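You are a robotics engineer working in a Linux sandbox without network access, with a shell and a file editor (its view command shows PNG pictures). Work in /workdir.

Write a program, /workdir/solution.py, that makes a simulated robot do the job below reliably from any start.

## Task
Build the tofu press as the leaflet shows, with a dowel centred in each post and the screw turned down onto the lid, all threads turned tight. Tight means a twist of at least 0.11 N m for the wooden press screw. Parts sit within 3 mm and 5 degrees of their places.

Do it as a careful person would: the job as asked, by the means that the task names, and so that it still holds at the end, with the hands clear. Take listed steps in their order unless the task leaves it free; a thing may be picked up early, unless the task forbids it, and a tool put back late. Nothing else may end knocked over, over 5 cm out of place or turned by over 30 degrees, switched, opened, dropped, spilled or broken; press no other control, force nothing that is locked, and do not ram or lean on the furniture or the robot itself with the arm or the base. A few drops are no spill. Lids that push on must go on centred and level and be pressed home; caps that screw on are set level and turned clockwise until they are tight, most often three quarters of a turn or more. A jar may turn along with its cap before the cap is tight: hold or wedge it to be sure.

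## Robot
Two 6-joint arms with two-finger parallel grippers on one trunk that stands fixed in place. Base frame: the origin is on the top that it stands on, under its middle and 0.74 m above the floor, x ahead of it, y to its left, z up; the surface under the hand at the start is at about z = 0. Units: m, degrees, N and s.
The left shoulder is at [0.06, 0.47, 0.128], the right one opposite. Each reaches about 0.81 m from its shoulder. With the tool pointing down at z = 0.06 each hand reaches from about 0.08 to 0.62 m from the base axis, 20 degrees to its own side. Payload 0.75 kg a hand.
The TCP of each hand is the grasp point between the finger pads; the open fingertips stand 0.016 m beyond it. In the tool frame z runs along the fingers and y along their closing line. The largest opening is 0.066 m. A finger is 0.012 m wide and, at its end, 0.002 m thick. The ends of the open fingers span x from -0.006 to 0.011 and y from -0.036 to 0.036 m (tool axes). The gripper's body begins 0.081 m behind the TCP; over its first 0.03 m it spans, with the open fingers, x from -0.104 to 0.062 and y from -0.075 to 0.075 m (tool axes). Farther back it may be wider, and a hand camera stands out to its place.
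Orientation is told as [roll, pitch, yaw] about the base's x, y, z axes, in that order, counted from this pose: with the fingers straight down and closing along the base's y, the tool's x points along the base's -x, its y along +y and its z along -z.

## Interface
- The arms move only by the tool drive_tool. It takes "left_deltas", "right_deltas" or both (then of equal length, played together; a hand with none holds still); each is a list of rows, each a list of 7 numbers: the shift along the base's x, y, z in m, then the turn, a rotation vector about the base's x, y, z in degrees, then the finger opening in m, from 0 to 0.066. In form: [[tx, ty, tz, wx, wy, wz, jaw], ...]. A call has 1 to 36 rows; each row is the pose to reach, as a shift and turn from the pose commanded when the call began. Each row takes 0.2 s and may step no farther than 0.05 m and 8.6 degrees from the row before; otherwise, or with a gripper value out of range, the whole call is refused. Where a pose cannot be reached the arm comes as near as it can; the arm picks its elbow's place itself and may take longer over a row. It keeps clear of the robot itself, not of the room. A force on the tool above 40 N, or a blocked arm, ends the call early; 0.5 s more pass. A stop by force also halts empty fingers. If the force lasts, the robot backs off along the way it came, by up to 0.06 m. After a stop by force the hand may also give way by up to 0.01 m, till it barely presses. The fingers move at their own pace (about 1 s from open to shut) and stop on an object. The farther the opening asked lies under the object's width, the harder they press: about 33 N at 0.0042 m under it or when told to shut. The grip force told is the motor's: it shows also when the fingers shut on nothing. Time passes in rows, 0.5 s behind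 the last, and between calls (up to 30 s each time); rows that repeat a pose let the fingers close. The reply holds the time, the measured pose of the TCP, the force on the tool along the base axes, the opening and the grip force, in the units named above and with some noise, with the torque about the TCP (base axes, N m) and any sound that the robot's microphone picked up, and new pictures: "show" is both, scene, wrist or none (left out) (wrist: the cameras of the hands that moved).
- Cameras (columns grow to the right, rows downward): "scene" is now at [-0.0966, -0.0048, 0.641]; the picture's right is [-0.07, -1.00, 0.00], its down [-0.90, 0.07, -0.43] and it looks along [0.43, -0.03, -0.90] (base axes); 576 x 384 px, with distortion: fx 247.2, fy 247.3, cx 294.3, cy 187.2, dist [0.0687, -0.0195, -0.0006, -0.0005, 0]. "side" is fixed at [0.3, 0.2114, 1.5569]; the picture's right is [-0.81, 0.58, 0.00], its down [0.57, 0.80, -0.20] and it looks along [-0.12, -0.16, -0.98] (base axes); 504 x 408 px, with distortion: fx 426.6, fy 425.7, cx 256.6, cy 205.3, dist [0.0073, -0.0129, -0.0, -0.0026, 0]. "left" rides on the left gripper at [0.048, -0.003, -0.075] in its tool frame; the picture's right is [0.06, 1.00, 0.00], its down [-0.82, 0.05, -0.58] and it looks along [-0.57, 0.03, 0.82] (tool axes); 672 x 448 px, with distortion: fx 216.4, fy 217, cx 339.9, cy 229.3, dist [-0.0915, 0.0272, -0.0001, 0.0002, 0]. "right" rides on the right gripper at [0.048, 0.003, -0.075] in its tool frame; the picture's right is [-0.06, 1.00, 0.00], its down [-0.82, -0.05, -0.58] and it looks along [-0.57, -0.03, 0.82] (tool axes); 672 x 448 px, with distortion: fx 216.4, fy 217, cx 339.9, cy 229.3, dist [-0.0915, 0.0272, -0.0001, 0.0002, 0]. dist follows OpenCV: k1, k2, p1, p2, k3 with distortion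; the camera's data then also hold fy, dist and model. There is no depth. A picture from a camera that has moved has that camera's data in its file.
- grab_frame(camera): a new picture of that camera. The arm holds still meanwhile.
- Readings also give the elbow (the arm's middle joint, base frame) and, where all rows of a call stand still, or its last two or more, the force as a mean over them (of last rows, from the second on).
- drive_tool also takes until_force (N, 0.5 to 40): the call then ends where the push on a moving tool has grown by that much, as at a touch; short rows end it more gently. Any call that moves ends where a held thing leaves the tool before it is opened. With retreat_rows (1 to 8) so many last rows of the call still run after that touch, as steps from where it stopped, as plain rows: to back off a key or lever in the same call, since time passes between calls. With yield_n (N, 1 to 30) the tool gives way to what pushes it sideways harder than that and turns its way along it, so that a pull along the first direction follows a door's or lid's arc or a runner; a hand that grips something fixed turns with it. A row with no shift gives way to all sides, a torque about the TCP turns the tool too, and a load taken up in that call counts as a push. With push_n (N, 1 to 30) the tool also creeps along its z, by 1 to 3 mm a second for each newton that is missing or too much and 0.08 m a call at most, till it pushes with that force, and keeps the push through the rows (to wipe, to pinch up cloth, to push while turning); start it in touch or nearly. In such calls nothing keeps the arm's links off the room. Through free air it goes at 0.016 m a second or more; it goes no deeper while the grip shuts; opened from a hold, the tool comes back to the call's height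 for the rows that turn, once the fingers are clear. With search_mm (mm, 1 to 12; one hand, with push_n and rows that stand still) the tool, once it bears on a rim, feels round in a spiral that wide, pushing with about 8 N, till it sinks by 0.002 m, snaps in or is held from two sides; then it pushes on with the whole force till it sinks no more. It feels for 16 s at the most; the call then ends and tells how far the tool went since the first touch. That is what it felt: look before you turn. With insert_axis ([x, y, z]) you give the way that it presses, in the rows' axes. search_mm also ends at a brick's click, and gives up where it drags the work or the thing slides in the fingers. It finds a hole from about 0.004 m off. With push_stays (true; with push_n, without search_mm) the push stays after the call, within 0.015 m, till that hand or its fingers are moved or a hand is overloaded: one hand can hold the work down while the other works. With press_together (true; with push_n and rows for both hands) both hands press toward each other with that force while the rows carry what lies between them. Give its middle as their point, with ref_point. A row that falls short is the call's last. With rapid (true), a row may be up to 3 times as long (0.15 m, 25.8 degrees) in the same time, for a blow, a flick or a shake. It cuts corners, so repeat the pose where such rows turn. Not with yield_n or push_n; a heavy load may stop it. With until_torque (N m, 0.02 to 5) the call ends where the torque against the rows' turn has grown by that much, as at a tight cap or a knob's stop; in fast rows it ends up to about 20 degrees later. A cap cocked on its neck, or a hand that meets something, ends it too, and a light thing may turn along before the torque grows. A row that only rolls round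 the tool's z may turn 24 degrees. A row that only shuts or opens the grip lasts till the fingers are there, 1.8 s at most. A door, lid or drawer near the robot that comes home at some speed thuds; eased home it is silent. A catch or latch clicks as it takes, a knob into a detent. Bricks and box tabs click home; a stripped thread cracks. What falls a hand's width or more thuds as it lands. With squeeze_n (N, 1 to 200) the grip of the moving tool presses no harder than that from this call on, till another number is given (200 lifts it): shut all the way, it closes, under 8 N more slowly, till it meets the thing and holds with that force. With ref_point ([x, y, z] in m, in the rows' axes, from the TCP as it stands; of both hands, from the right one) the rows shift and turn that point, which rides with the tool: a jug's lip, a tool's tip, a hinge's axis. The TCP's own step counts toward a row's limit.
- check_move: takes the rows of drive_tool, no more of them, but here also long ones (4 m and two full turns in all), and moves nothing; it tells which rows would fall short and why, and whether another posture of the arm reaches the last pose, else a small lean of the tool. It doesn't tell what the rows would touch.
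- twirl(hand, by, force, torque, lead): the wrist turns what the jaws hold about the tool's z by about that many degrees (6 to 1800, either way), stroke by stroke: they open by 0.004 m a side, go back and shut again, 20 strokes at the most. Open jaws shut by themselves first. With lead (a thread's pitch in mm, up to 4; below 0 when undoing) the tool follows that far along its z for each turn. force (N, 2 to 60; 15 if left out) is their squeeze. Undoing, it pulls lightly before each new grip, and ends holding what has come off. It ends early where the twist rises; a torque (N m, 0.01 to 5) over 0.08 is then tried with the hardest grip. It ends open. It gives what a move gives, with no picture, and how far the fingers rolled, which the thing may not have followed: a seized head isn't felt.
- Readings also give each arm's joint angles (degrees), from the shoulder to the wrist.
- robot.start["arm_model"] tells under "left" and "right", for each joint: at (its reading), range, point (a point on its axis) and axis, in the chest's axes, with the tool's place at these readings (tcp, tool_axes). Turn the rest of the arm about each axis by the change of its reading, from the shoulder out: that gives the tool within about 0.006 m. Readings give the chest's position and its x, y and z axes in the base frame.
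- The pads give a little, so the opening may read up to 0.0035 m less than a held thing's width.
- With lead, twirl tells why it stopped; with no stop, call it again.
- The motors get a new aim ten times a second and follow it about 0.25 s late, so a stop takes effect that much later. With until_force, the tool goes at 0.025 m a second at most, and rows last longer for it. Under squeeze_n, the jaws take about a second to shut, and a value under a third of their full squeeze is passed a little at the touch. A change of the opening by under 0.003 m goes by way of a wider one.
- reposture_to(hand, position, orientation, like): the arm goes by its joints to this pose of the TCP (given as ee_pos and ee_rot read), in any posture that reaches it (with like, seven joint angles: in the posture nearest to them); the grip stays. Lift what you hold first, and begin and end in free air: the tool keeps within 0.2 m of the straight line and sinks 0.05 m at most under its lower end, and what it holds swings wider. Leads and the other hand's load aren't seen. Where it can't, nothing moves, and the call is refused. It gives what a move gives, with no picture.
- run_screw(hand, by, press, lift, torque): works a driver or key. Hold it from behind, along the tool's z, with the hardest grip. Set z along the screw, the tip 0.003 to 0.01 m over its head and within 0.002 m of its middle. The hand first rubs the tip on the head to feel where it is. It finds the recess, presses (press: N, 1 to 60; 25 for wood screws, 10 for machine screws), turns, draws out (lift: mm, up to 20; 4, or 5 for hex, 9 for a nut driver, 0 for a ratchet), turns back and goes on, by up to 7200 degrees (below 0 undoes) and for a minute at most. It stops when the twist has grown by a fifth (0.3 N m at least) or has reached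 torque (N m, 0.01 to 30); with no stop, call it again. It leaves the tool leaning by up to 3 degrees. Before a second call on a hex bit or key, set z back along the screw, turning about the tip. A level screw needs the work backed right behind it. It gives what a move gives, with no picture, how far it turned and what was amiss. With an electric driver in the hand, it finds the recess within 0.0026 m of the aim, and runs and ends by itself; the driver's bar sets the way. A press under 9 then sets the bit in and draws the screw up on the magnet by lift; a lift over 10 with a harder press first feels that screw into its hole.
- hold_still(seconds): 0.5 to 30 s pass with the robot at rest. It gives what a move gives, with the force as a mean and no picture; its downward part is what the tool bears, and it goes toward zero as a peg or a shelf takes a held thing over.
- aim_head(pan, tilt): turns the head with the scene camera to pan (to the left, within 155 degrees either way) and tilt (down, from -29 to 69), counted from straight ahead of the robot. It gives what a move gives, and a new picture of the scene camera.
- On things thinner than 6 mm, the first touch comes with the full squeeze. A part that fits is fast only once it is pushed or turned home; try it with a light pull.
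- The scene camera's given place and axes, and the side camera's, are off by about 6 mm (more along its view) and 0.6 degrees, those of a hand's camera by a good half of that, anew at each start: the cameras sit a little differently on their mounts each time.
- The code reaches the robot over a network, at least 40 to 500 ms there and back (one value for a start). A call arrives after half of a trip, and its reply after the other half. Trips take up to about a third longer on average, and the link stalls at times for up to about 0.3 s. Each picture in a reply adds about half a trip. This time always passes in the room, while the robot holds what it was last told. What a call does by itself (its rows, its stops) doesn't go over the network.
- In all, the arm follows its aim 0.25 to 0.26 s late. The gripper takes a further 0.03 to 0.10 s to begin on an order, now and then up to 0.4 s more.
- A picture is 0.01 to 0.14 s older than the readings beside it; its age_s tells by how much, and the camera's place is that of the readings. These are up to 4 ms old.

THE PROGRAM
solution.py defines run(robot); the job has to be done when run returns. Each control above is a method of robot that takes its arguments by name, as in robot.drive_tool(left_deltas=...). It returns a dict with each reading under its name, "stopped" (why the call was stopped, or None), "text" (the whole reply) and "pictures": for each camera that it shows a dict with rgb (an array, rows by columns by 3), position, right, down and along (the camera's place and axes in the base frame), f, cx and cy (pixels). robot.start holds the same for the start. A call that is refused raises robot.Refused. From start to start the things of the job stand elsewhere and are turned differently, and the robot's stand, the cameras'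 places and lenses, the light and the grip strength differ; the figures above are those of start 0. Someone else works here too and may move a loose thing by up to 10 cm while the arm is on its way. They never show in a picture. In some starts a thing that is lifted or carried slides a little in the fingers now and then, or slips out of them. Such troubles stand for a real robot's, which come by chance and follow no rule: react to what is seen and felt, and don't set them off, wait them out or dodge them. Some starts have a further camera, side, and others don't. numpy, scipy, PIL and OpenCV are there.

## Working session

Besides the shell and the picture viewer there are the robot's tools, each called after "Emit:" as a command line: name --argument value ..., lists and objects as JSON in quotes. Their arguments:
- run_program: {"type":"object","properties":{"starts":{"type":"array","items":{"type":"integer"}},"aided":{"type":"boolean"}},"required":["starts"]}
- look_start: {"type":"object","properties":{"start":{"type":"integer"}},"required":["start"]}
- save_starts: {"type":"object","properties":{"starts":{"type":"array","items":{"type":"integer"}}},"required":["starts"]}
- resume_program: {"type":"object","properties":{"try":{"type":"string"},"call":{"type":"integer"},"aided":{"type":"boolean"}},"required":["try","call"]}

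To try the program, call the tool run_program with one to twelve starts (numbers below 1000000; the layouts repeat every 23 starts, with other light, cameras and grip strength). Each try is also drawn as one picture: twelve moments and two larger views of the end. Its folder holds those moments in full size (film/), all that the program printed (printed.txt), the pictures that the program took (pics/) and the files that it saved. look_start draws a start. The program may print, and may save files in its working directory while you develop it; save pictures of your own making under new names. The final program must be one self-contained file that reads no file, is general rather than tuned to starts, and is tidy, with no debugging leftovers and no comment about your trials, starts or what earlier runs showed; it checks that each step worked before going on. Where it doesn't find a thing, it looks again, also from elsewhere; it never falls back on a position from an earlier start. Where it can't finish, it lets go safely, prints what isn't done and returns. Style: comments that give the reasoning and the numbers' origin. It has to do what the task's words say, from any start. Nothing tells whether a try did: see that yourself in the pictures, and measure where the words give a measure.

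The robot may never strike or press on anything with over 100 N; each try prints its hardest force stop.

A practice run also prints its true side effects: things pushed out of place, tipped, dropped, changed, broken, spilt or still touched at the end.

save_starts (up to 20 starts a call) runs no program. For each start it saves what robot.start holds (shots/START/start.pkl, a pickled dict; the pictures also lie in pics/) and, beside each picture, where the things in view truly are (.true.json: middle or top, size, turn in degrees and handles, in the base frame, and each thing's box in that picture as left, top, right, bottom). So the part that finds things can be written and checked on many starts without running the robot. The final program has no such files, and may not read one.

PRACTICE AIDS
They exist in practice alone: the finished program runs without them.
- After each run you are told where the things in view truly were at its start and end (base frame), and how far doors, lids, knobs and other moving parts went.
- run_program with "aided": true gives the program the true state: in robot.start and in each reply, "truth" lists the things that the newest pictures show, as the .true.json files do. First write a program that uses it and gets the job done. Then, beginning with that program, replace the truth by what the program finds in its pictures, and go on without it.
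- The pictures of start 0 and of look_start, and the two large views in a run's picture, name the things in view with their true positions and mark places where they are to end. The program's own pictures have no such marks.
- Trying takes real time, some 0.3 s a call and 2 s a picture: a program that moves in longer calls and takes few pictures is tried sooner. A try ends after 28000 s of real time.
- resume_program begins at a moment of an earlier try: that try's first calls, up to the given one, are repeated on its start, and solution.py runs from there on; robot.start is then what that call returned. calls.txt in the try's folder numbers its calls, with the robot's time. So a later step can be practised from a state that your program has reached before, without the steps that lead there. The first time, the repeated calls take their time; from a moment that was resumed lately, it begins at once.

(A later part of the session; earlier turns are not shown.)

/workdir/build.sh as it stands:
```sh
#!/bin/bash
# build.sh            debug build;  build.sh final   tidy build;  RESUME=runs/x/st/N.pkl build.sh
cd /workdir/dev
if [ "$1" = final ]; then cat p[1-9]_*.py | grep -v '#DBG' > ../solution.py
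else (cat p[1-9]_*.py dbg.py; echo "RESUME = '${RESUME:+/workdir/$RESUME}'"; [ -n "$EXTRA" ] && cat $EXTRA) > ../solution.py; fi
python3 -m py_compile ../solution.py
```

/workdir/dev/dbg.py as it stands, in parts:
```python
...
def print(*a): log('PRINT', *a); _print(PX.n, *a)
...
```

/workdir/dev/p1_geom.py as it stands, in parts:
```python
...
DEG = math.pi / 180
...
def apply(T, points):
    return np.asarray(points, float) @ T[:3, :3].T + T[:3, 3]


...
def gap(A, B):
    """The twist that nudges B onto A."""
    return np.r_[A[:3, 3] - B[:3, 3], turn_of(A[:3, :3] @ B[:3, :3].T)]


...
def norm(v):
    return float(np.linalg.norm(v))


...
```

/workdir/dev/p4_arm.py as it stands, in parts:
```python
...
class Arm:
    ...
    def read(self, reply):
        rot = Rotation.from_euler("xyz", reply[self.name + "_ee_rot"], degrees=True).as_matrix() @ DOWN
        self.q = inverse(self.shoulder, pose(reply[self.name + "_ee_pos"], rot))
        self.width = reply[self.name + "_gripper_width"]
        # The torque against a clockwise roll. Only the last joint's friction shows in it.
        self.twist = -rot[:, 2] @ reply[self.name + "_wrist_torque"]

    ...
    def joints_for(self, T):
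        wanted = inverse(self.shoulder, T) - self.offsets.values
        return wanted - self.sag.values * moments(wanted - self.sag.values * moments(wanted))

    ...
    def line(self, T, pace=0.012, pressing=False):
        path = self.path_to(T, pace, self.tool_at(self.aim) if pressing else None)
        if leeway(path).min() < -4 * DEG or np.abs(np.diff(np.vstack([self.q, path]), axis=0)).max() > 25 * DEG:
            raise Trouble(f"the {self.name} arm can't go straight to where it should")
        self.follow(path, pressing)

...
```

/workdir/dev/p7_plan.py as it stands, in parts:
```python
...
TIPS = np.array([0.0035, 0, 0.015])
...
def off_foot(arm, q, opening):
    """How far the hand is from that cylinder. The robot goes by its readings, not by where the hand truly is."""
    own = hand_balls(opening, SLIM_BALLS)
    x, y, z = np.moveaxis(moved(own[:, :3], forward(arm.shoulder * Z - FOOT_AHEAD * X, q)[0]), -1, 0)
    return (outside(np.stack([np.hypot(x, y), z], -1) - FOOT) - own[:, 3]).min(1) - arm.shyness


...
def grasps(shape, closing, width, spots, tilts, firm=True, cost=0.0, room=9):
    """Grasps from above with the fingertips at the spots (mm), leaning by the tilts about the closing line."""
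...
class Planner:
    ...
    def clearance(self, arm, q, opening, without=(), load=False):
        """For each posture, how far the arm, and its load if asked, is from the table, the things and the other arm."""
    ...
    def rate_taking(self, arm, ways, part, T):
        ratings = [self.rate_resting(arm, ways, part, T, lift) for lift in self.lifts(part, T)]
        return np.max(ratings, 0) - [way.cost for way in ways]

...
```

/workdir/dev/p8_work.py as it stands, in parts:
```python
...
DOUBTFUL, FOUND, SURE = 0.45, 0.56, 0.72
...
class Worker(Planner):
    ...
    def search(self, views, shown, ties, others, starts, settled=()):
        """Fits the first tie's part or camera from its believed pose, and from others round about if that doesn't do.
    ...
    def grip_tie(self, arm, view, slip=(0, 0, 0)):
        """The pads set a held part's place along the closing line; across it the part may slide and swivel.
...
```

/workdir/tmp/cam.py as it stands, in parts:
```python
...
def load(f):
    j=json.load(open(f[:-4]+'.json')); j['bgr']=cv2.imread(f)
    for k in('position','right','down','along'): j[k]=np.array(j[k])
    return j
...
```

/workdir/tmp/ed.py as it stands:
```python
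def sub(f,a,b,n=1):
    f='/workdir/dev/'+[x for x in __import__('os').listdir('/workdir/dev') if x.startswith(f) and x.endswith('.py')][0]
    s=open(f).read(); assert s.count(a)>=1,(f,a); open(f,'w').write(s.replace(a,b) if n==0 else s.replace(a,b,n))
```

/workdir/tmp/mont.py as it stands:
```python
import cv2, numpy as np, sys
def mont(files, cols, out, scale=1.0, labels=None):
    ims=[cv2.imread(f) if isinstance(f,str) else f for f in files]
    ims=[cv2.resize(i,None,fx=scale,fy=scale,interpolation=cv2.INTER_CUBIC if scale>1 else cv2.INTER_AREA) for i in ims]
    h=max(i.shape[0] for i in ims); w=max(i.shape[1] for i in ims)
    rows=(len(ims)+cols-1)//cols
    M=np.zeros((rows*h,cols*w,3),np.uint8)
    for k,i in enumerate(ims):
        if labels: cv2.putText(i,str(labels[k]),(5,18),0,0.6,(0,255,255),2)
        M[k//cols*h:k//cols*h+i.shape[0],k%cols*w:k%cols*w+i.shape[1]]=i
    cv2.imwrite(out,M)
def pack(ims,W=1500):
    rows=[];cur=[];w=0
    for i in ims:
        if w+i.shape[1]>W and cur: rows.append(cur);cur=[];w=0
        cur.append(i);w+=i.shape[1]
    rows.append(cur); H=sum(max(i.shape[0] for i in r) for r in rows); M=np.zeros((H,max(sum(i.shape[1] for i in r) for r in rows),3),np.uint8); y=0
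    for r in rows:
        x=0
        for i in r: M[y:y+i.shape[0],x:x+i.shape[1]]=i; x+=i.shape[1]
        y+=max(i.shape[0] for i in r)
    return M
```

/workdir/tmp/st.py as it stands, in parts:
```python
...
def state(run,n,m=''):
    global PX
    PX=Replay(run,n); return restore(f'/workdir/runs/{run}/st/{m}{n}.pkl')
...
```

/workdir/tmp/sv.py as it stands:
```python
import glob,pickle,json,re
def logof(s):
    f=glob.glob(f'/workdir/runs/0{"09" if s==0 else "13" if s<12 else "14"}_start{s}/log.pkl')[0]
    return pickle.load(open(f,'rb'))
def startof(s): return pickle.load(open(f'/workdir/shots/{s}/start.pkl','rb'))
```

View /workdir/tmp/a.png

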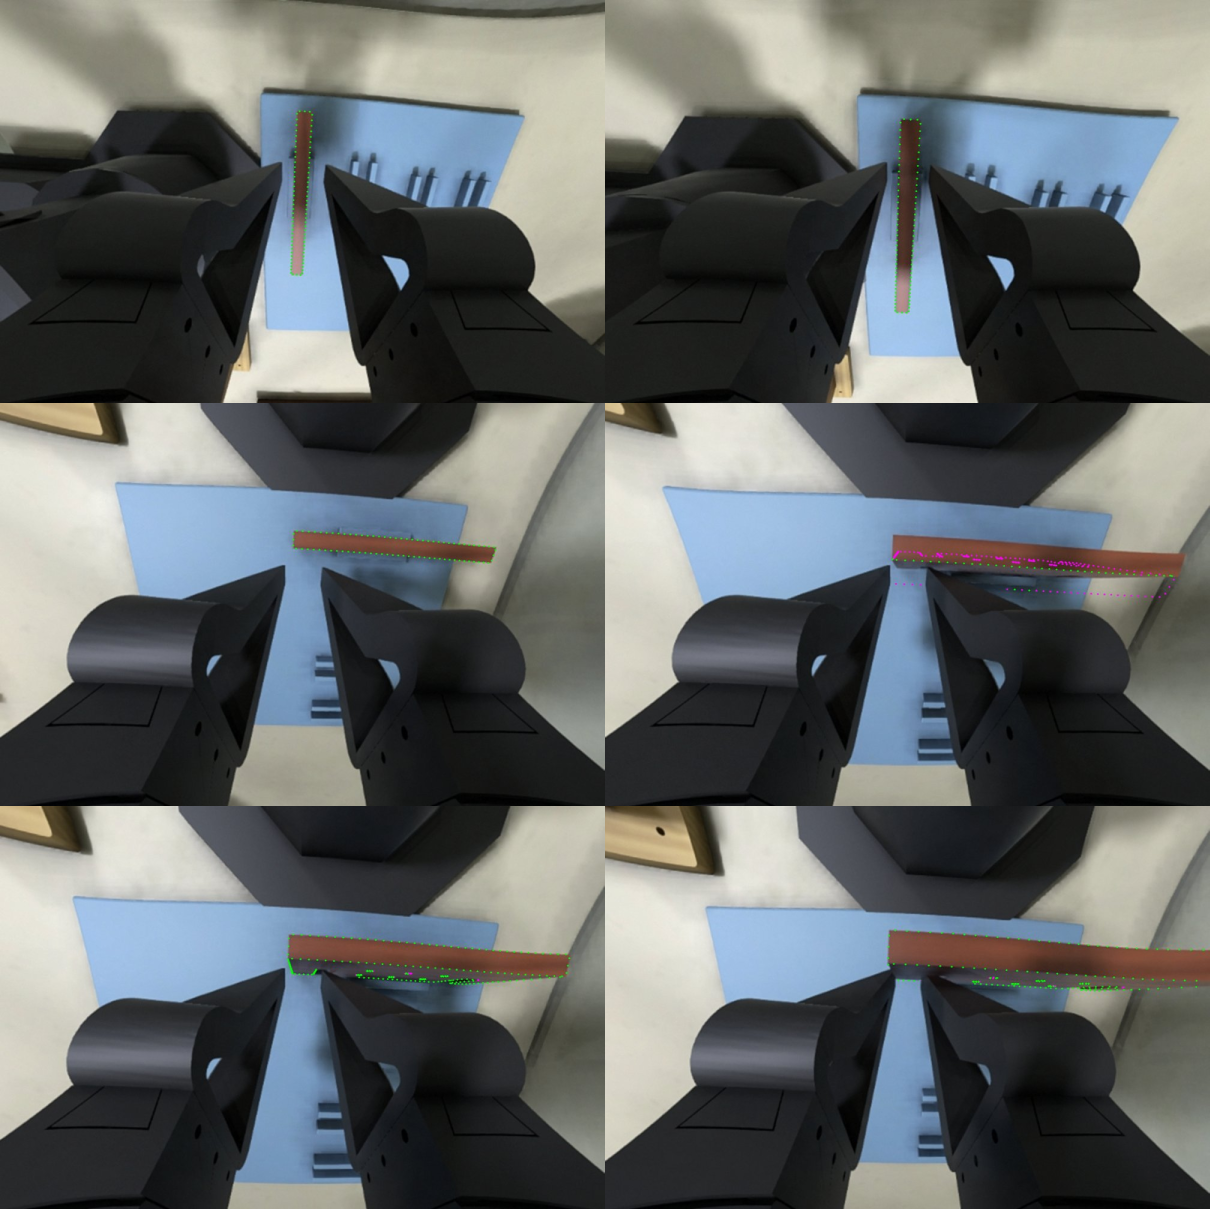

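```bash
cd /workdir && cat dev/p7_plan.py
```

```text
# ---------------------------------------------------------------- planning

# Balls that cover the gripper in the tool's frame (x, y, z, radius in mm): the rail, the bracket opposite the camera,
# the camera and the motors. They follow the spans that are given for it and its looks in the pictures.
HAND = np.array([(0, 52, -94, 24), (0, -52, -94, 24), (0, 22, -94, 28), (0, -22, -94, 28), (-48, 0, -106, 24),
                 (-82, 0, -104, 25), (48, 0, -78, 15), (38, 0, -102, 24), (0, 0, -135, 38), (0, 0, -180, 38)]) * 1e-3
FINGER_BALLS = np.array([(3.5, 1.5, 11.5, 4.5), (3, 3.5, 3, 6.5), (2, 6, -9, 10), (0, 11, -27, 15), (-3, 13, -52, 21),
                         (5, 28, -52, 16)]) * 1e-3
TIPS = np.array([0.0035, 0, 0.015])
BACK_OFF, LEAST_ROOM = 0.06, 0.001
# The robot refuses to take a hand into an upright cylinder around the arm's own foot, and for that it counts a finger
# as these balls. Their sizes, and the cylinder's middle from the shoulder, radius and top, are what check_move tells.
SLIM_BALLS = np.array([(2, -1, 8, 4), (1, 1, -27, 13), (-3, 1, -59, 26)]) * 1e-3
FOOT_AHEAD, FOOT = 0.007, np.array([0.115, 0.092])


def hand_balls(opening, finger=FINGER_BALLS):
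    return np.vstack([(finger + [0, opening / 2, 0, 0]) * [1, k, 1, 1] for k in (-1, 1)] + [HAND])


def moved(points, poses):
    """The points once for each pose."""
    return points @ np.swapaxes(poses[:, :3, :3], 1, 2) + poses[:, None, :3, 3]


def off_foot(arm, q, opening):
    """How far the hand is from that cylinder. The robot goes by its readings, not by where the hand truly is."""
    own = hand_balls(opening, SLIM_BALLS)
    x, y, z = np.moveaxis(moved(own[:, :3], forward(arm.shoulder * Z - FOOT_AHEAD * X, q)[0]), -1, 0)
    return (outside(np.stack([np.hypot(x, y), z], -1) - FOOT) - own[:, 3]).min(1) - arm.shyness


def balls(arm, q, opening):
    """The middles, for each posture, and the radii of balls that cover the hand and the arm."""
    joints, own = arm.true_joints(q), hand_balls(opening)
    T, elbow, wrist = forward(arm.shoulder, joints)
    # The upper arm runs straight up to a corner, and from there 60 mm forward to the elbow.
    upper = 0.3 * (spin(Z, joints[:, 0]) @ spin(Y, joints[:, 1]))[..., 2]
    links = [wrist + f * (elbow - wrist) for f in np.linspace(0, 1, 7)]
    links += [arm.shoulder + f * upper for f in (1, 0.8, 0.6)]
    radii = np.r_[own[:, 3], [0.036] * 6, 0.048, [0.04] * 3]
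    return np.concatenate([moved(own[:, :3], T), np.stack(links, 1)], 1), radii


def distance(points, radii, bodies, most=0.04):
    """For each row of balls, the least distance to the bodies, up to `most`."""
    least = np.full(points.shape[:-1], most)
    for body in bodies:
        local, shape = apply(inv(body.T), points), body.shape
        reach = np.broadcast_to(radii + shape.ROUND, least.shape)
        near = (np.maximum(local - shape.high, shape.low - local).max(-1) < most + reach)
        if near.any():
            least[near] = np.minimum(least[near], depth_in(shape, local[near]).min(-1) - reach[near])
    return least.min(-1)


def carried(shape, poses):
    return moved(shape.skin, poses)


class Grasp:
    """A way to hold a part: the tool's pose in the part's frame. Only a firm grasp will do for fitting the part.

    The open fingers have `room` on each side; they come from, and leave to, `back` behind the grasp.
    """

    def __init__(self, tips, closing, way, width, cost, firm, room, back=BACK_OFF):
        rot = np.c_[np.cross(closing, way), closing, way]
        self.T, self.width, self.cost, self.firm = pose(tips - rot @ TIPS, rot), width, cost, firm
        self.opening, self.back = min(width + 2 * room, OPEN), back


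def grasps(shape, closing, width, spots, tilts, firm=True, cost=0.0, room=9):
    """Grasps from above with the fingertips at the spots (mm), leaning by the tilts about the closing line."""
    found = []
    for (rank, spot), tilt, sign in itertools.product(enumerate(spots), tilts, (1, -1)):
        grasp = Grasp(np.array(spot) * 1e-3, sign * closing, turn(closing * tilt * DEG) @ -Z, width * 1e-3,
                      cost + 0.15 * rank + firm * abs(tilt) / 100, firm, room * 1e-3)
        if distance(apply(grasp.T, HAND[:, :3]), HAND[:, 3], [Body(np.eye(4), shape)]) > 0.005:
            found.append(grasp)
    return found


class Part(Body):
    """A part of the press. In the base's frame, `place` is where it belongs and `seat` where it sits once it is
    fitted; `grip` is its pose in the tool's frame while it is held."""

    def __init__(self, name, shape, ways):
        super().__init__(None, shape)
        self.name, self.grasps, self.place, self.seat, self.grip = name, ways, np.eye(4), None, None
        self.has_sat, self.refits = False, 0

    def stance(self):
        """The turn from upright that lays the part on the face that is now nearest to the table."""
        up = np.eye(3)[np.abs(self.T[2, :3]).argmax()]
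        up = up * np.sign(self.T[2, :3] @ up)
        return turn(unit(np.cross(up, Z)) * math.pi / 2) if abs(up[2]) < 1 else turn(X * math.pi * (up[2] < 0))

    def level(self):
        """A dowel's roll about its axis can't be seen, so its z is counted as up."""
        if self.name == "dowel" and self.T is not None:
            axis = self.T[:3, 1]
            across = unit(np.cross(axis, Z))
            self.T = pose(self.T[:3, 3], np.c_[across, axis, np.cross(across, axis)])


def make_parts():
    """The base and the other parts, each kind under its name."""
    leans, around = (0, -15, 15, -30, 30, -45, 45), range(-135, 136, 15)
    base, long, short, lid = base_shape(), long_shape(), short_shape(), lid_shape()
    post, beam, dowel, screw = post_shape(), beam_shape(), dowel_shape(), screw_shape()
    # The base is dragged by the strip between a groove and its side.
    strip = [(x, y, 16) for x in (0, -30, 30, -60, 60) for y in (-67.9, 67.9)]
    # Once the groove is taken, the side in it serves instead, held low so that it doesn't tip.
    rims = [(x, y, z) for z in (24, 36) for x in (0, -25, 25) for y in (-45, 45)]
    # Flat faces touch the pads only at the tips, so those go low on a side, near the edge that has to find its groove.
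    low = [(0, 0, -3), (20, 0, -3), (-20, 0, -3)]
    # A side that lies flat is taken by the tab beyond a notch, and stood up by leaning the hand the other way.
    long_tabs, short_tabs = [(-72.85, 0, 17), (72.85, 0, 17)], [(-57.85, 0, -11), (57.85, 0, -11)]
    # A side that stands close to an arm's foot can be taken only by an upper corner.
    corners = [(x, 0, 12) for x in (-45, 45, -58, 58)]
    # The wrist's last joint turns the screw, so the two share their axis. The arm then has little reach to back off.
    coaxial = [Grasp(turn(a * Z) @ [-TIPS[0], 0, 0.02], turn(a * Z) @ Y, -Z, 0.0435, 0, True, 0.009, back=0.032)
               for a in np.arange(12) * 30 * DEG]
    # A dowel is taken between its cradles, which stand 18 to 27 mm from its middle, and by an end once it is in a post.
    # A post would swivel about the closing line when its foot is pushed in, unless that line runs along the push.
    kinds = {"long side": (long, 2, grasps(long, Y, 10, low, leans[:5])
                           + grasps(long, X, 14.3, long_tabs, around, False, room=2.2)),
             "short side": (short, 2, grasps(short, Y, 10, low, leans[:5])
                            + grasps(short, Y, 10, corners, leans, False, room=6)
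                            + grasps(short, X, 14.3, short_tabs, around, False, room=2.2)),
             "lid": (lid, 1, grasps(lid, X, 39.4, [(0, 0, 15)], leans) + grasps(lid, Y, 34.6, [(0, 0, 15)], leans)
                     + grasps(lid, X, 39.4, [(0, 0, 22)], around, False)
                     + grasps(lid, Y, 34.6, [(0, 0, 22)], around, False)),
             "post": (post, 2, grasps(post, X, 26, [(0, 0, 42), (0, 0, 15)], leans + (-60, 60))
                      + grasps(post, X, 26, [(0, 0, 15), (0, 0, -25)], around, False)
                      + grasps(post, Y, 40, [(0, 0, 15), (0, 0, -10), (0, 0, -38), (0, 0, -75)], around, False)
                      + grasps(post, Y, 40, [(0, 0, -75)], around, False, cost=1, room=4)),
             "beam": (beam, 1, grasps(beam, Y, 44, [(0, 0, -9)], leans)
                      + grasps(beam, Y, 44, [(0, 0, -5)], leans, cost=0.5, room=4)),
             "dowel": (dowel, 2, grasps(dowel, X, 10, [(0, -4, -6), (0, -4, -4)], leans[:3], room=6)
                       + grasps(dowel, X, 10, [(0, 0, -6), (0, 0, -4)], leans[1:5], cost=0.3, room=6)
                       + grasps(dowel, X, 10, [(0, y, -5) for y in (-30, 30, -8, 8, -19, 19)], leans, cost=2, room=6)),
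             "screw": (screw, 1, coaxial + sum((grasps(screw, turn(a * Z) @ Y, 43.5, [(0, 0, 26)], around, False)
                                                for a in np.arange(4) * math.pi / 4), []))}
    parts = {name: [Part(name, shape, ways) for _ in range(count)] for name, (shape, count, ways) in kinds.items()}
    handles = grasps(base, Y, 34.3, strip, leans[:5], room=3.5) + grasps(base, Y, 10, rims, leans[:5])
    return Part("base", base, handles), parts


class Planner:
    """Knows where everything is, and finds ways for the arms between it all."""

    def __init__(self, robot):
        self.arms = [Arm(robot, "left"), Arm(robot, "right")]
        self.base, self.kinds = make_parts()
        self.parts = sum(self.kinds.values(), [])
        self.fixtures, self.boards, self.leaflet = [Body(np.eye(4), room_shape())], [], None
        self.kept_free, self.least_room = [], LEAST_ROOM
        self.chance = np.random.default_rng(0)

    def solids(self, *without):
        return [body for body in self.fixtures + [self.base] + self.parts
                if body.T is not None and body not in without and not any(arm.held is body for arm in self.arms)]

    def loose(self):
        return [part for part in self.parts if part.seat is None]

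    def fitted(self):
        return [part for part in self.parts if part.seat is not None]

    def put_base(self, T):
        """Takes the base to be flat on the table at this pose, with all that sits in it."""
        self.base.T = pose([*T[:2, 3], 0.02], yaw_of(T) * Z)
        for part in self.fitted():
            part.T = self.base.T @ part.seat

    def clearance(self, arm, q, opening, without=(), load=False):
        """For each posture, how far the arm, and its load if asked, is from the table, the things and the other arm."""
        middles, radii = balls(arm, q, opening)
        solids, other = self.solids(*without), self.arms[arm is self.arms[0]]
        # The table counts for less, since its height is known better than anything else.
        least = np.minimum.reduce([distance(middles, radii, solids), (middles[..., 2] - radii).min(1) + 0.003,
                                   off_foot(arm, q, opening)])
        theirs, their_radii = balls(other, other.q[None], other.jaw)
        points = [(middles, radii)]
        if load:
            skin = carried(arm.held.shape, arm.tool_at(q) @ arm.held.grip)
            least = np.minimum.reduce([least, distance(skin, 0.0, solids), skin[..., 2].min(1)])
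            points.append((skin[:, ::5], 0.01))
        for spots, sizes in points:
            apart = np.linalg.norm(spots[:, :, None] - theirs[0], axis=-1) - their_radii
            least = np.minimum(least, (apart.min(2) - sizes).min(1) - 0.01)
        return least

    def route(self, arm, goal, margin=0.02):
        """Postures to swing through to the goal, straight if possible, else by way of one or two higher ones."""
        def room(*corners):
            legs = [np.linspace(a, b, 2 + int(np.abs(b - a).max() / (2.5 * DEG))) for a, b in zip(corners, corners[1:])]
            q = np.vstack(legs)
            # Close to either end, the way needn't be wider than that end is.
            places = arm.tool_at(q)[:, :3, 3]
            wanted = np.minimum.reduce([np.full(len(q), margin)] + [
                at - 0.002 + 0.2 * np.linalg.norm(places - place, axis=1) for at, place in zip(ends, ends_at)])
            return all((self.clearance(arm, q[k::4], arm.jaw, load=load) >= wanted[k::4]).all()
                       for k in range(min(4, len(q))))

        load = arm.held is not None
        ends = self.clearance(arm, np.array([arm.q, goal]), arm.jaw, load=load)
        ends_at = arm.tool_at(np.array([arm.q, goal]))[:, :3, 3]
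        if room(arm.q, goal):
            return [goal]
        ways = []
        for k in range(600):
            fractions = np.sort(self.chance.uniform(-0.1, 1.1, 1 + k % 2).clip(0, 1))
            corners = arm.q + fractions[:, None] * (goal - arm.q)
            corners += self.chance.normal(size=corners.shape) * k / 22 * DEG
            # Leaning the upper arm back and opening the elbow raises the hand.
            corners += self.chance.uniform(0.1, 1) * np.array([0, -20, -12, 0, 25, 0]) * DEG * (0.5 + k / 300)
            # An end that lies down between things is left or reached from above, or from behind the hand.
            draw = self.chance.uniform
            above = [arm.joints_for(shifted(T, draw(0.02, 0.16) * unit(Z - T[:3, 2] * draw())))
                     for T in arm.tool_at(np.array([arm.q, goal]))]
            first, middle, last = (k % 3 and self.chance.random() < 0.7 for _ in range(3))
            corners = above[:1] * first + list(corners) * (middle or not (first or last)) + above[1:] * last
            corners = [*np.clip(corners, LOWEST, HIGHEST), goal]
            ways.append((np.abs(np.diff([arm.q, *corners], axis=0))[:, :5].sum(), corners))
        for _, corners in sorted(ways, key=lambda way: way[0]):
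            if room(arm.q, *corners):
                return corners
        raise Trouble(f"the {arm.name} arm has no free way")

    def rate(self, arm, ways, poses, *without):
        """How well each grasp suits a part that passes through the poses, the hand coming or going at the last one.

        The rating is from 0 to 2, for room in the joints and around the hand, or -inf where it can't be done.
        """
        tools = np.array([[T @ way.T for T in poses] + [poses[-1] @ way.T @ pose(-f * way.back * Z) for f in (0.5, 1)]
                          for way in ways])
        q = arm.joints_for(tools)
        slack = np.where(np.abs(q - q[:, :1]).max((1, 2)) < 70 * DEG, leeway(q).min(1), -1)
        rating = np.full(len(ways), -np.inf)
        for opening in {way.opening for way in ways}:
            index = np.flatnonzero((slack > 1 * DEG) & [way.opening == opening for way in ways])
            if len(index):
                room = self.clearance(arm, q[index].reshape(-1, 6), opening, without).reshape(len(index), -1).min(1)
                merit = np.sqrt(np.minimum(slack[index] / (20 * DEG), 1)) + np.sqrt(np.clip(room / 0.015, 0, 1))
                rating[index] = np.where(room > self.least_room, merit, -np.inf)
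        return rating

    def lifts(self, part, T):
        """The ways in which a part comes free from where it lies: straight up, or else aslant from under something."""
        solids, skin = self.solids(part, *self.boards), carried(part.shape, T[None])
        at_rest, free = distance(skin, 0.0, solids)[0], []
        slants = [turn(a * Z) @ unit([1, 0, rise]) for rise in (2, 0.7) for a in np.arange(8) * math.pi / 4]
        for lift in [0.04 * Z] + [0.05 * slant for slant in slants]:
            room = distance(skin + np.linspace(0.1, 1, 6)[:, None, None] * lift, 0.0, solids)
            if room.min() > min(at_rest, 0.003) - 0.002 and room[-1] > 0.007:
                free.append(lift)
                if lift[2] == norm(lift):
                    break
        return free or [0.04 * Z]

    def rate_resting(self, arm, ways, part, T, lift=0.04 * Z):
        return self.rate(arm, ways, [shifted(T, lift), T], part)

    def rate_taking(self, arm, ways, part, T):
        ratings = [self.rate_resting(arm, ways, part, T, lift) for lift in self.lifts(part, T)]
        return np.max(ratings, 0) - [way.cost for way in ways]

    def can_take(self, part):
        return any(self.rate_taking(arm, part.grasps, part, part.T).max() > -np.inf for arm in self.arms)

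    def blocker(self, part):
        """The loose neighbour that keeps both hands from a part, if there is one."""
        for other in () if self.can_take(part) else self.loose():
            near = other is not part and other.T is not None and norm((other.T - part.T)[:3, 3]) < 0.3
            if near and self.can_take(other):
                T, other.T = other.T, None
                freed, other.T = self.can_take(part), T
                if freed:
                    return other
        return None

    def direct(self, parts, paths):
        """The best (rating, part, arm, grasp, path) that takes one of the parts to the end of one of the paths."""
        best = (-np.inf,)
        for part, arm, flip in itertools.product(parts, self.arms, (0, math.pi)):
            # Either end of a dowel may go in first.
            if flip and part.name != "dowel":
                continue
            ways, T = [way for way in part.grasps if way.firm], part.T @ pose(rot=flip * Z)
            here = self.rate_taking(arm, ways, part, T)
            for path in paths if here.max() > -np.inf else ():
                rating = here + 1.5 * self.rate(arm, ways, path, part)
                best = max(best, (rating.max(), part, arm, ways[rating.argmax()], path, T), key=lambda plan: plan[0])
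        if best[0] == -np.inf:
            return None
        best[1].T = best[-1]
        return best[:-1]

    def free_spots(self, part, stance):
        """Random poses in which the part would rest clear of everything, on the table or wholly on a board."""
        solids, foot = self.solids(part, *self.boards), -apply(pose(rot=stance), part.shape.points)[:, 2].min()
        for margin in np.linspace(0.04, 0.015, 40):
            draws = self.chance.uniform((0.05, -0.56, -math.pi), (0.6, 0.56, math.pi), (200, 3))
            poses = np.array([pose([x, y, foot], turn(yaw * Z) @ stance) for x, y, yaw in draws])
            skins = carried(part.shape, poses)
            good = (skins[..., 0].min(1) > -0.03) & (np.abs(skins[..., 1]).max(1) < 0.58)
            for bodies, least in ((self.kept_free, 0.012), (solids, margin)):
                good[good] = distance(skins[good], 0.0, bodies, 0.05) > least
            for T, skin in zip(poses[good], skins[good, None]):
                if distance(skin, 0.0, self.boards)[0] > 0.01:
                    yield T
                for board in self.boards:
                    if (np.abs(apply(inv(board.T), skin[0])[:, :2]) < (0.143, 0.123)).all():
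                        if distance(skin + 0.021 * Z, 0.0, [board])[0] > 0.01:
                            yield shifted(T, 0.01 * Z)

    def stopover(self, part, paths):
        """The best (rating, part, arm, grasp, path) that sets the part down where it can be taken on from.

        No hand can turn a part over in one go so near the table, so one that is upside down is first laid on its side.
        Where nothing else is found, it is set down as it lies, somewhere with more room around it.
        """
        here = {arm: self.rate_taking(arm, part.grasps, part, part.T) for arm in self.arms}
        firm = [way for way in part.grasps if way.firm]
        there = {arm: np.max([self.rate(arm, firm, path, part) for path in paths], 0) - [way.cost for way in firm]
                 for arm in self.arms}
        sides = [turn(tip) for tip in part.shape.stances if abs(norm(tip) - math.pi / 2) < 0.3]
        for stance in [np.eye(3), part.stance()] if part.T[2, 2] > -0.7 else sides + [part.stance()]:
            plans = []
            for T in itertools.islice(self.free_spots(part, stance), 250):
                for arm in self.arms:
                    index = np.flatnonzero(here[arm] > -np.inf)
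                    if not len(index):
                        continue
                    rating = here[arm][index] + self.rate_resting(arm, [part.grasps[k] for k in index], part, T)
                    if rating.max() == -np.inf:
                        continue
                    if stance[2, 2] > 0.9:
                        then = max((there[other] + self.rate_resting(other, firm, part, T)).max()
                                   for other in self.arms)
                    else:
                        then = np.isfinite(self.rate_resting(arm, part.grasps, part, T)).sum() / 10
                    rating += then - 2 * norm(T[:3, 3] - part.T[:3, 3])
                    if then > -np.inf:
                        grasp = part.grasps[index[rating.argmax()]]
                        plans.append((rating.max(), part, arm, grasp, [shifted(T, 0.04 * Z), T]))
                if len(plans) >= 25:
                    break
            if plans:
                return max(plans, key=lambda plan: plan[0])
        return None

    def choose_site(self):
        """Where to build. Only near (0.25, 0) do both arms reach all of the press, the right one with its fingers
        upright as the screw needs; lengthwise along x, the posts' ways in lie between the boards."""
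        lanes = block_shape(((-130, 130), (-85, 85), (5, 30)), ((-168, 168), (-24, 24), (5, 160)))
        sites = itertools.product(np.arange(0.23, 0.3, 0.005), np.arange(-0.06, 0.08, 0.005),
                                  np.arange(-20, 21, 4) * DEG)
        for x, y, yaw in sorted(sites, key=lambda site: norm(np.subtract(site, (0.25, -0.005, 0)) * (1, 1, 0.08))):
            if distance(carried(lanes, pose([x, y, 0], yaw * Z)[None]), 0.0, self.fixtures)[0] > 0.008:
                return pose([x, y, 0.02], yaw * Z)
        raise Trouble("there is no room to build in")

    def base_ways(self, site):
        """Poses along which the base could slide to the site past the fixed things, shortest way first."""
        start = np.r_[self.base.T[:2, 3], yaw_of(self.base.T)]
        turn_by = (yaw_of(site) - start[2] + math.pi / 2) % math.pi - math.pi / 2
        ways = []
        for by, k in itertools.product((turn_by, turn_by - math.copysign(math.pi, turn_by)), range(40)):
            end = np.r_[site[:2, 3], start[2] + by]
            via = start + (end - start) * self.chance.uniform(0, 1, 3) + self.chance.normal(size=3) * (0.02, 0.02, 0)
            corners = [start, via if k else (start + end) / 2, end]
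            lengths = [norm((b - a) * (1, 1, 0.15)) for a, b in zip(corners, corners[1:])]
            legs = [np.linspace(a, b, 2 + int(n / 0.01))[1:] for a, b, n in zip(corners, corners[1:], lengths)]
            steps = np.vstack([start, *legs])
            ways.append((sum(lengths), np.array([pose([x, y, 0.02], yaw * Z) for x, y, yaw in steps])))
        for _, poses in sorted(ways, key=lambda way: way[0]):
            if not self.in_the_way(poses, self.fixtures, 0.008):
                yield poses

    def in_the_way(self, poses, bodies, margin):
        """The bodies that the sliding base would come near, or nearer than it is."""
        skin = carried(self.base.shape, poses)
        skin = skin[:, (np.abs(self.base.shape.skin[:, :2]) > (0.12, 0.075)).any(1)]
        rooms = [(body, distance(skin, 0.0, [body])) for body in bodies]
        return [body for body, room in rooms if room.min() < min(margin, room[0] - 0.001)]

    def drag_plan(self, poses):
        """The (arm, grasp, poses) that take the base farthest along a way in one hold."""
        best, press = (0,), [self.base] + self.fitted()
        taken = [np.sign(part.seat[1, 3]) for part in self.kinds["long side"] if part.seat is not None]
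        for arm, way in itertools.product(self.arms, self.base.grasps):
            start = self.rate_resting(arm, [way], self.base, poses[0], 0 * Z)[0]
            if start == -np.inf or (way.width < 0.02) != (np.sign(way.T[1, 3]) in taken):
                continue
            q = arm.joints_for(poses @ way.T)
            good = (leeway(q) > 3 * DEG) & (self.clearance(arm, q, way.opening, press) > 0.008)
            good[1:] &= np.abs(np.diff(q, axis=0)).max(1) < 20 * DEG
            count = int(np.argmin(np.r_[good, False]))
            if count > 1:
                end = self.rate(arm, [way], [poses[count - 1]], *press)[0]
                merit = 10 * count / len(poses) + start + end - way.cost
                best = max(best, (merit, arm, way, poses[:count]), key=lambda plan: plan[0])
        return best[1:] or None
```

```bash
cd /workdir && grep -n -A14 "def side_shape" dev/p2_parts.py; cd tmp; python3 - <<'EOF' 2>&1 | tail -12 | cut -c1-420
import pickle
R={}
with open('/workdir/runs/031_start111/replies.pkl','rb') as h:
    while True:
        try: r=pickle.load(h); R[r[0]]=r
        except EOFError: break
for n in (185,187,234,236,283,285,287):
    o=R[n][3]; print(n,R[n][1],o['left_ee_pos'],o['left_ee_rot'],o['left_contact_force'],[k for k in o if 'reach' in k],[l for l in o['text'].splitlines() if 'reach' in l or 'body' in l])
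EOF
```

```text
185 drive_tool [0.1932, 0.5414, 0.0862] [-1.4, 16.5, -92.4] [0.2, -0.7, 5.8] [] []
187 drive_tool [0.1933, 0.5451, 0.0686] [-1.4, 16.6, -92.3] [-0.6, -1.0, 5.4] ['left hand out of reach, approached as far as the arm can'] ["left hand out of reach, approached as far as the arm can: row 5 (row 5: the arm would meet the robot's body; short by 0.004 m and 0.0 degrees)"]
234 drive_tool [0.2176, 0.4521, 0.1004] [2.9, 16.0, -1.3] [8.1, -0.9, 0.6] [] []
236 drive_tool [0.2048, 0.4529, 0.0617] [2.6, 16.3, -2.1] [1.2, -0.4, 5.5] [] []
283 drive_tool [0.222, 0.4528, 0.1025] [2.1, 20.9, -1.3] [8.1, -1.2, 0.8] [] []
285 drive_tool [0.2066, 0.4527, 0.0632] [2.4, 20.8, -1.8] [1.2, -0.1, 5.0] [] []
287 drive_tool [0.2012, 0.4521, 0.0411] [2.2, 19.8, -2.1] [2.9, 0.7, 5.7] [] []
```

```bash
cd /workdir/tmp && cat > e9.py <<'EOF'
from ed import sub
sub('p7_', '''    long_tabs, short_tabs = [(-72.85, 0, 17), (72.85, 0, 17)], [(-57.85, 0, -11), (57.85, 0, -11)]
''','''    long_tabs, short_tabs = [(-72.85, 0, 17), (72.85, 0, 17)], [(-57.85, 0, -11), (57.85, 0, -11)]
    # A short side's notches are shut at the top, so a finger gets into one only from well aside.
    aside = [tilt for tilt in around if abs(tilt) >= 45]
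''')
sub('p7_', '''short_tabs, around, False, room=2.2)''','''short_tabs, aside, False, room=2.2)''')
sub('p8_', '''        arm.line(part.T @ grasp.T, 0.006)
''','''        try:
            arm.line(part.T @ grasp.T, 0.006)
        except Trouble:
            # Near its own foot the arm may stop a little short, with the part between the pads all the same.
            if norm(gap(part.T @ grasp.T, arm.tool)[:3]) > 0.007:
                raise
''')
EOF
python3 e9.py && cd .. && ./build.sh && cd tmp && cat > h9.py <<'EOF'
exec(open('/workdir/tmp/st.py').read())
for n in (182,233):
    J,tag,a=state('031_start111',n)
    part=[p for p in J.kinds['short side'] if p.seat is None][0]; arm=J.arms[0]
    r=J.rate_taking(arm,part.grasps,part,part.T)
    print(n,arm.shyness,part.T[:3,3]*1e3)
    for k in np.argsort(-r)[:6]:
        if r[k]>-np.inf:
            g=part.grasps[k]; T=part.T@g.T; q=arm.joints_for(T[None])
            print('  ',round(r[k],2),apply(g.T,TIPS)*1e3,T[:3,2],T[:3,0],off_foot(arm,q,g.opening)*1e3,J.clearance(arm,q,g.opening,[part])*1e3,q/DEG)
EOF
timeout 100 python3 h9.py 2>&1 | tail -16 | cut -c1-200; grep -h "robot's body" ../runs/*/printed.txt | wc -l; grep -l "out of reach" ../runs/0[23]*/log.txt
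```

```text
182 0.0 [196.51 506.38  33.78]
   1.21 [45.  0. 12.] [-0.01  0.25 -0.97] [0.01 0.97 0.25] [4.76] [4.76] [[  9.15 -33.6  155.3   19.63  57.81  91.21]]
   1.11 [58.  0. 12.] [-0.01  0.25 -0.97] [0.01 0.97 0.25] [8.36] [8.36] [[ 14.25 -32.81 154.88  19.68  56.18  96.03]]
   1.1 [-58.   0.  12.] [-0.    0.7  -0.71] [0.01 0.71 0.7 ] [2.37] [2.37] [[-52.61  -5.14 146.33  28.46  78.46  24.13]]
   1.07 [45.  0. 12.] [-0.01  0.49 -0.87] [-0.01 -0.87 -0.49] [3.77] [3.77] [[  -9.47  -30.38  157.76   35.77   62.8  -116.62]]
   0.87 [-58.   0.  12.] [-0.    0.7  -0.71] [-0.01 -0.71 -0.7 ] [1.93] [1.93] [[ -51.78   -6.81  146.77   28.88   79.32 -154.84]]
   0.84 [58.  0. 12.] [-0.01  0.49 -0.87] [-0.01 -0.87 -0.49] [5.34] [5.02] [[  -4.15  -30.7   157.98   37.06   60.53 -112.57]]
233 0.004 [195.11 504.78  38.1 ]
   1.45 [-57.85   0.   -11.  ] [-0.72  0.01 -0.69] [-0.69 -0.01  0.72] [10.21] [2.99] [[ -5.61   9.78 132.84  -0.61  83.77  -3.16]]
   1.14 [45.  0. 12.] [-0.02  0.01 -1.  ] [0.   1.   0.01] [6.39] [2.05] [[ 27.17 -31.35 151.12   3.56  61.11 117.7 ]]
   1.13 [45.  0. 12.] [-0.02  0.27 -0.96] [0.01 0.96 0.27] [3.36] [3.36] [[  6.8  -34.52 154.91  20.63  60.08  88.59]]
   1.05 [58.  0. 12.] [-0.02  0.27 -0.96] [0.01 0.96 0.27] [7.02] [7.02] [[ 11.99 -33.92 154.55  20.76  58.46  93.46]]
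   1.02 [45.  0. 12.] [-0.01  0.51 -0.86] [-0.01 -0.86 -0.51] [2.91] [2.91] [[ -11.66  -30.76  157.23   35.79   65.41 -118.13]]
   0.77 [58.  0. 12.] [-0.01  0.51 -0.86] [-0.01 -0.86 -0.51] [3.63] [3.63] [[  -6.4   -31.29  157.5    37.14   63.26 -114.08]]
1
../runs/021_start10/log.txt
../runs/025_start26/log.txt
../runs/025_start33/log.txt
../runs/031_start111/log.txt
```

```bash
cd /workdir/tmp && cat > e9.py <<'EOF'
from ed import sub
sub('p7_', '''short_tabs, aside, False, room=2.2)''','''short_tabs, aside, False, cost=1, room=2.2)''')
sub('p8_', '''            if self.search(views, [part], [self.grip_tie(arm, own, 0.009 * way)], others, 20) > max(quality + 0.1, FOUND):
''','''            tie = self.grip_tie(arm, own, 0.009 * way)
            if self.search(views, [part], [tie], others, 20) > max(quality + 0.1, FOUND):
''')
EOF
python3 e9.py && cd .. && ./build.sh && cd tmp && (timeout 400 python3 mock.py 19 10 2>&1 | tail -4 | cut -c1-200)
```

```text
19:0 via-beR drag loL5.0 loL4.8 shL4.7 via-shL shL4.8 liL4.8 poR4.8 poR4.3 beR4.6 doR3.8 re-do1 doR3.5 re-do1 scR4.5 OK [] foot 5 823s cpu 34
10:0 drag loL4.9 loL4.7 shL4.7 via-shL shL4.8 liL4.9 poR4.8 poR4.3 beR4.8 doR3.8 re-do1 doR3.6 re-do1 scR4.5 OK []  762s cpu 25
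```

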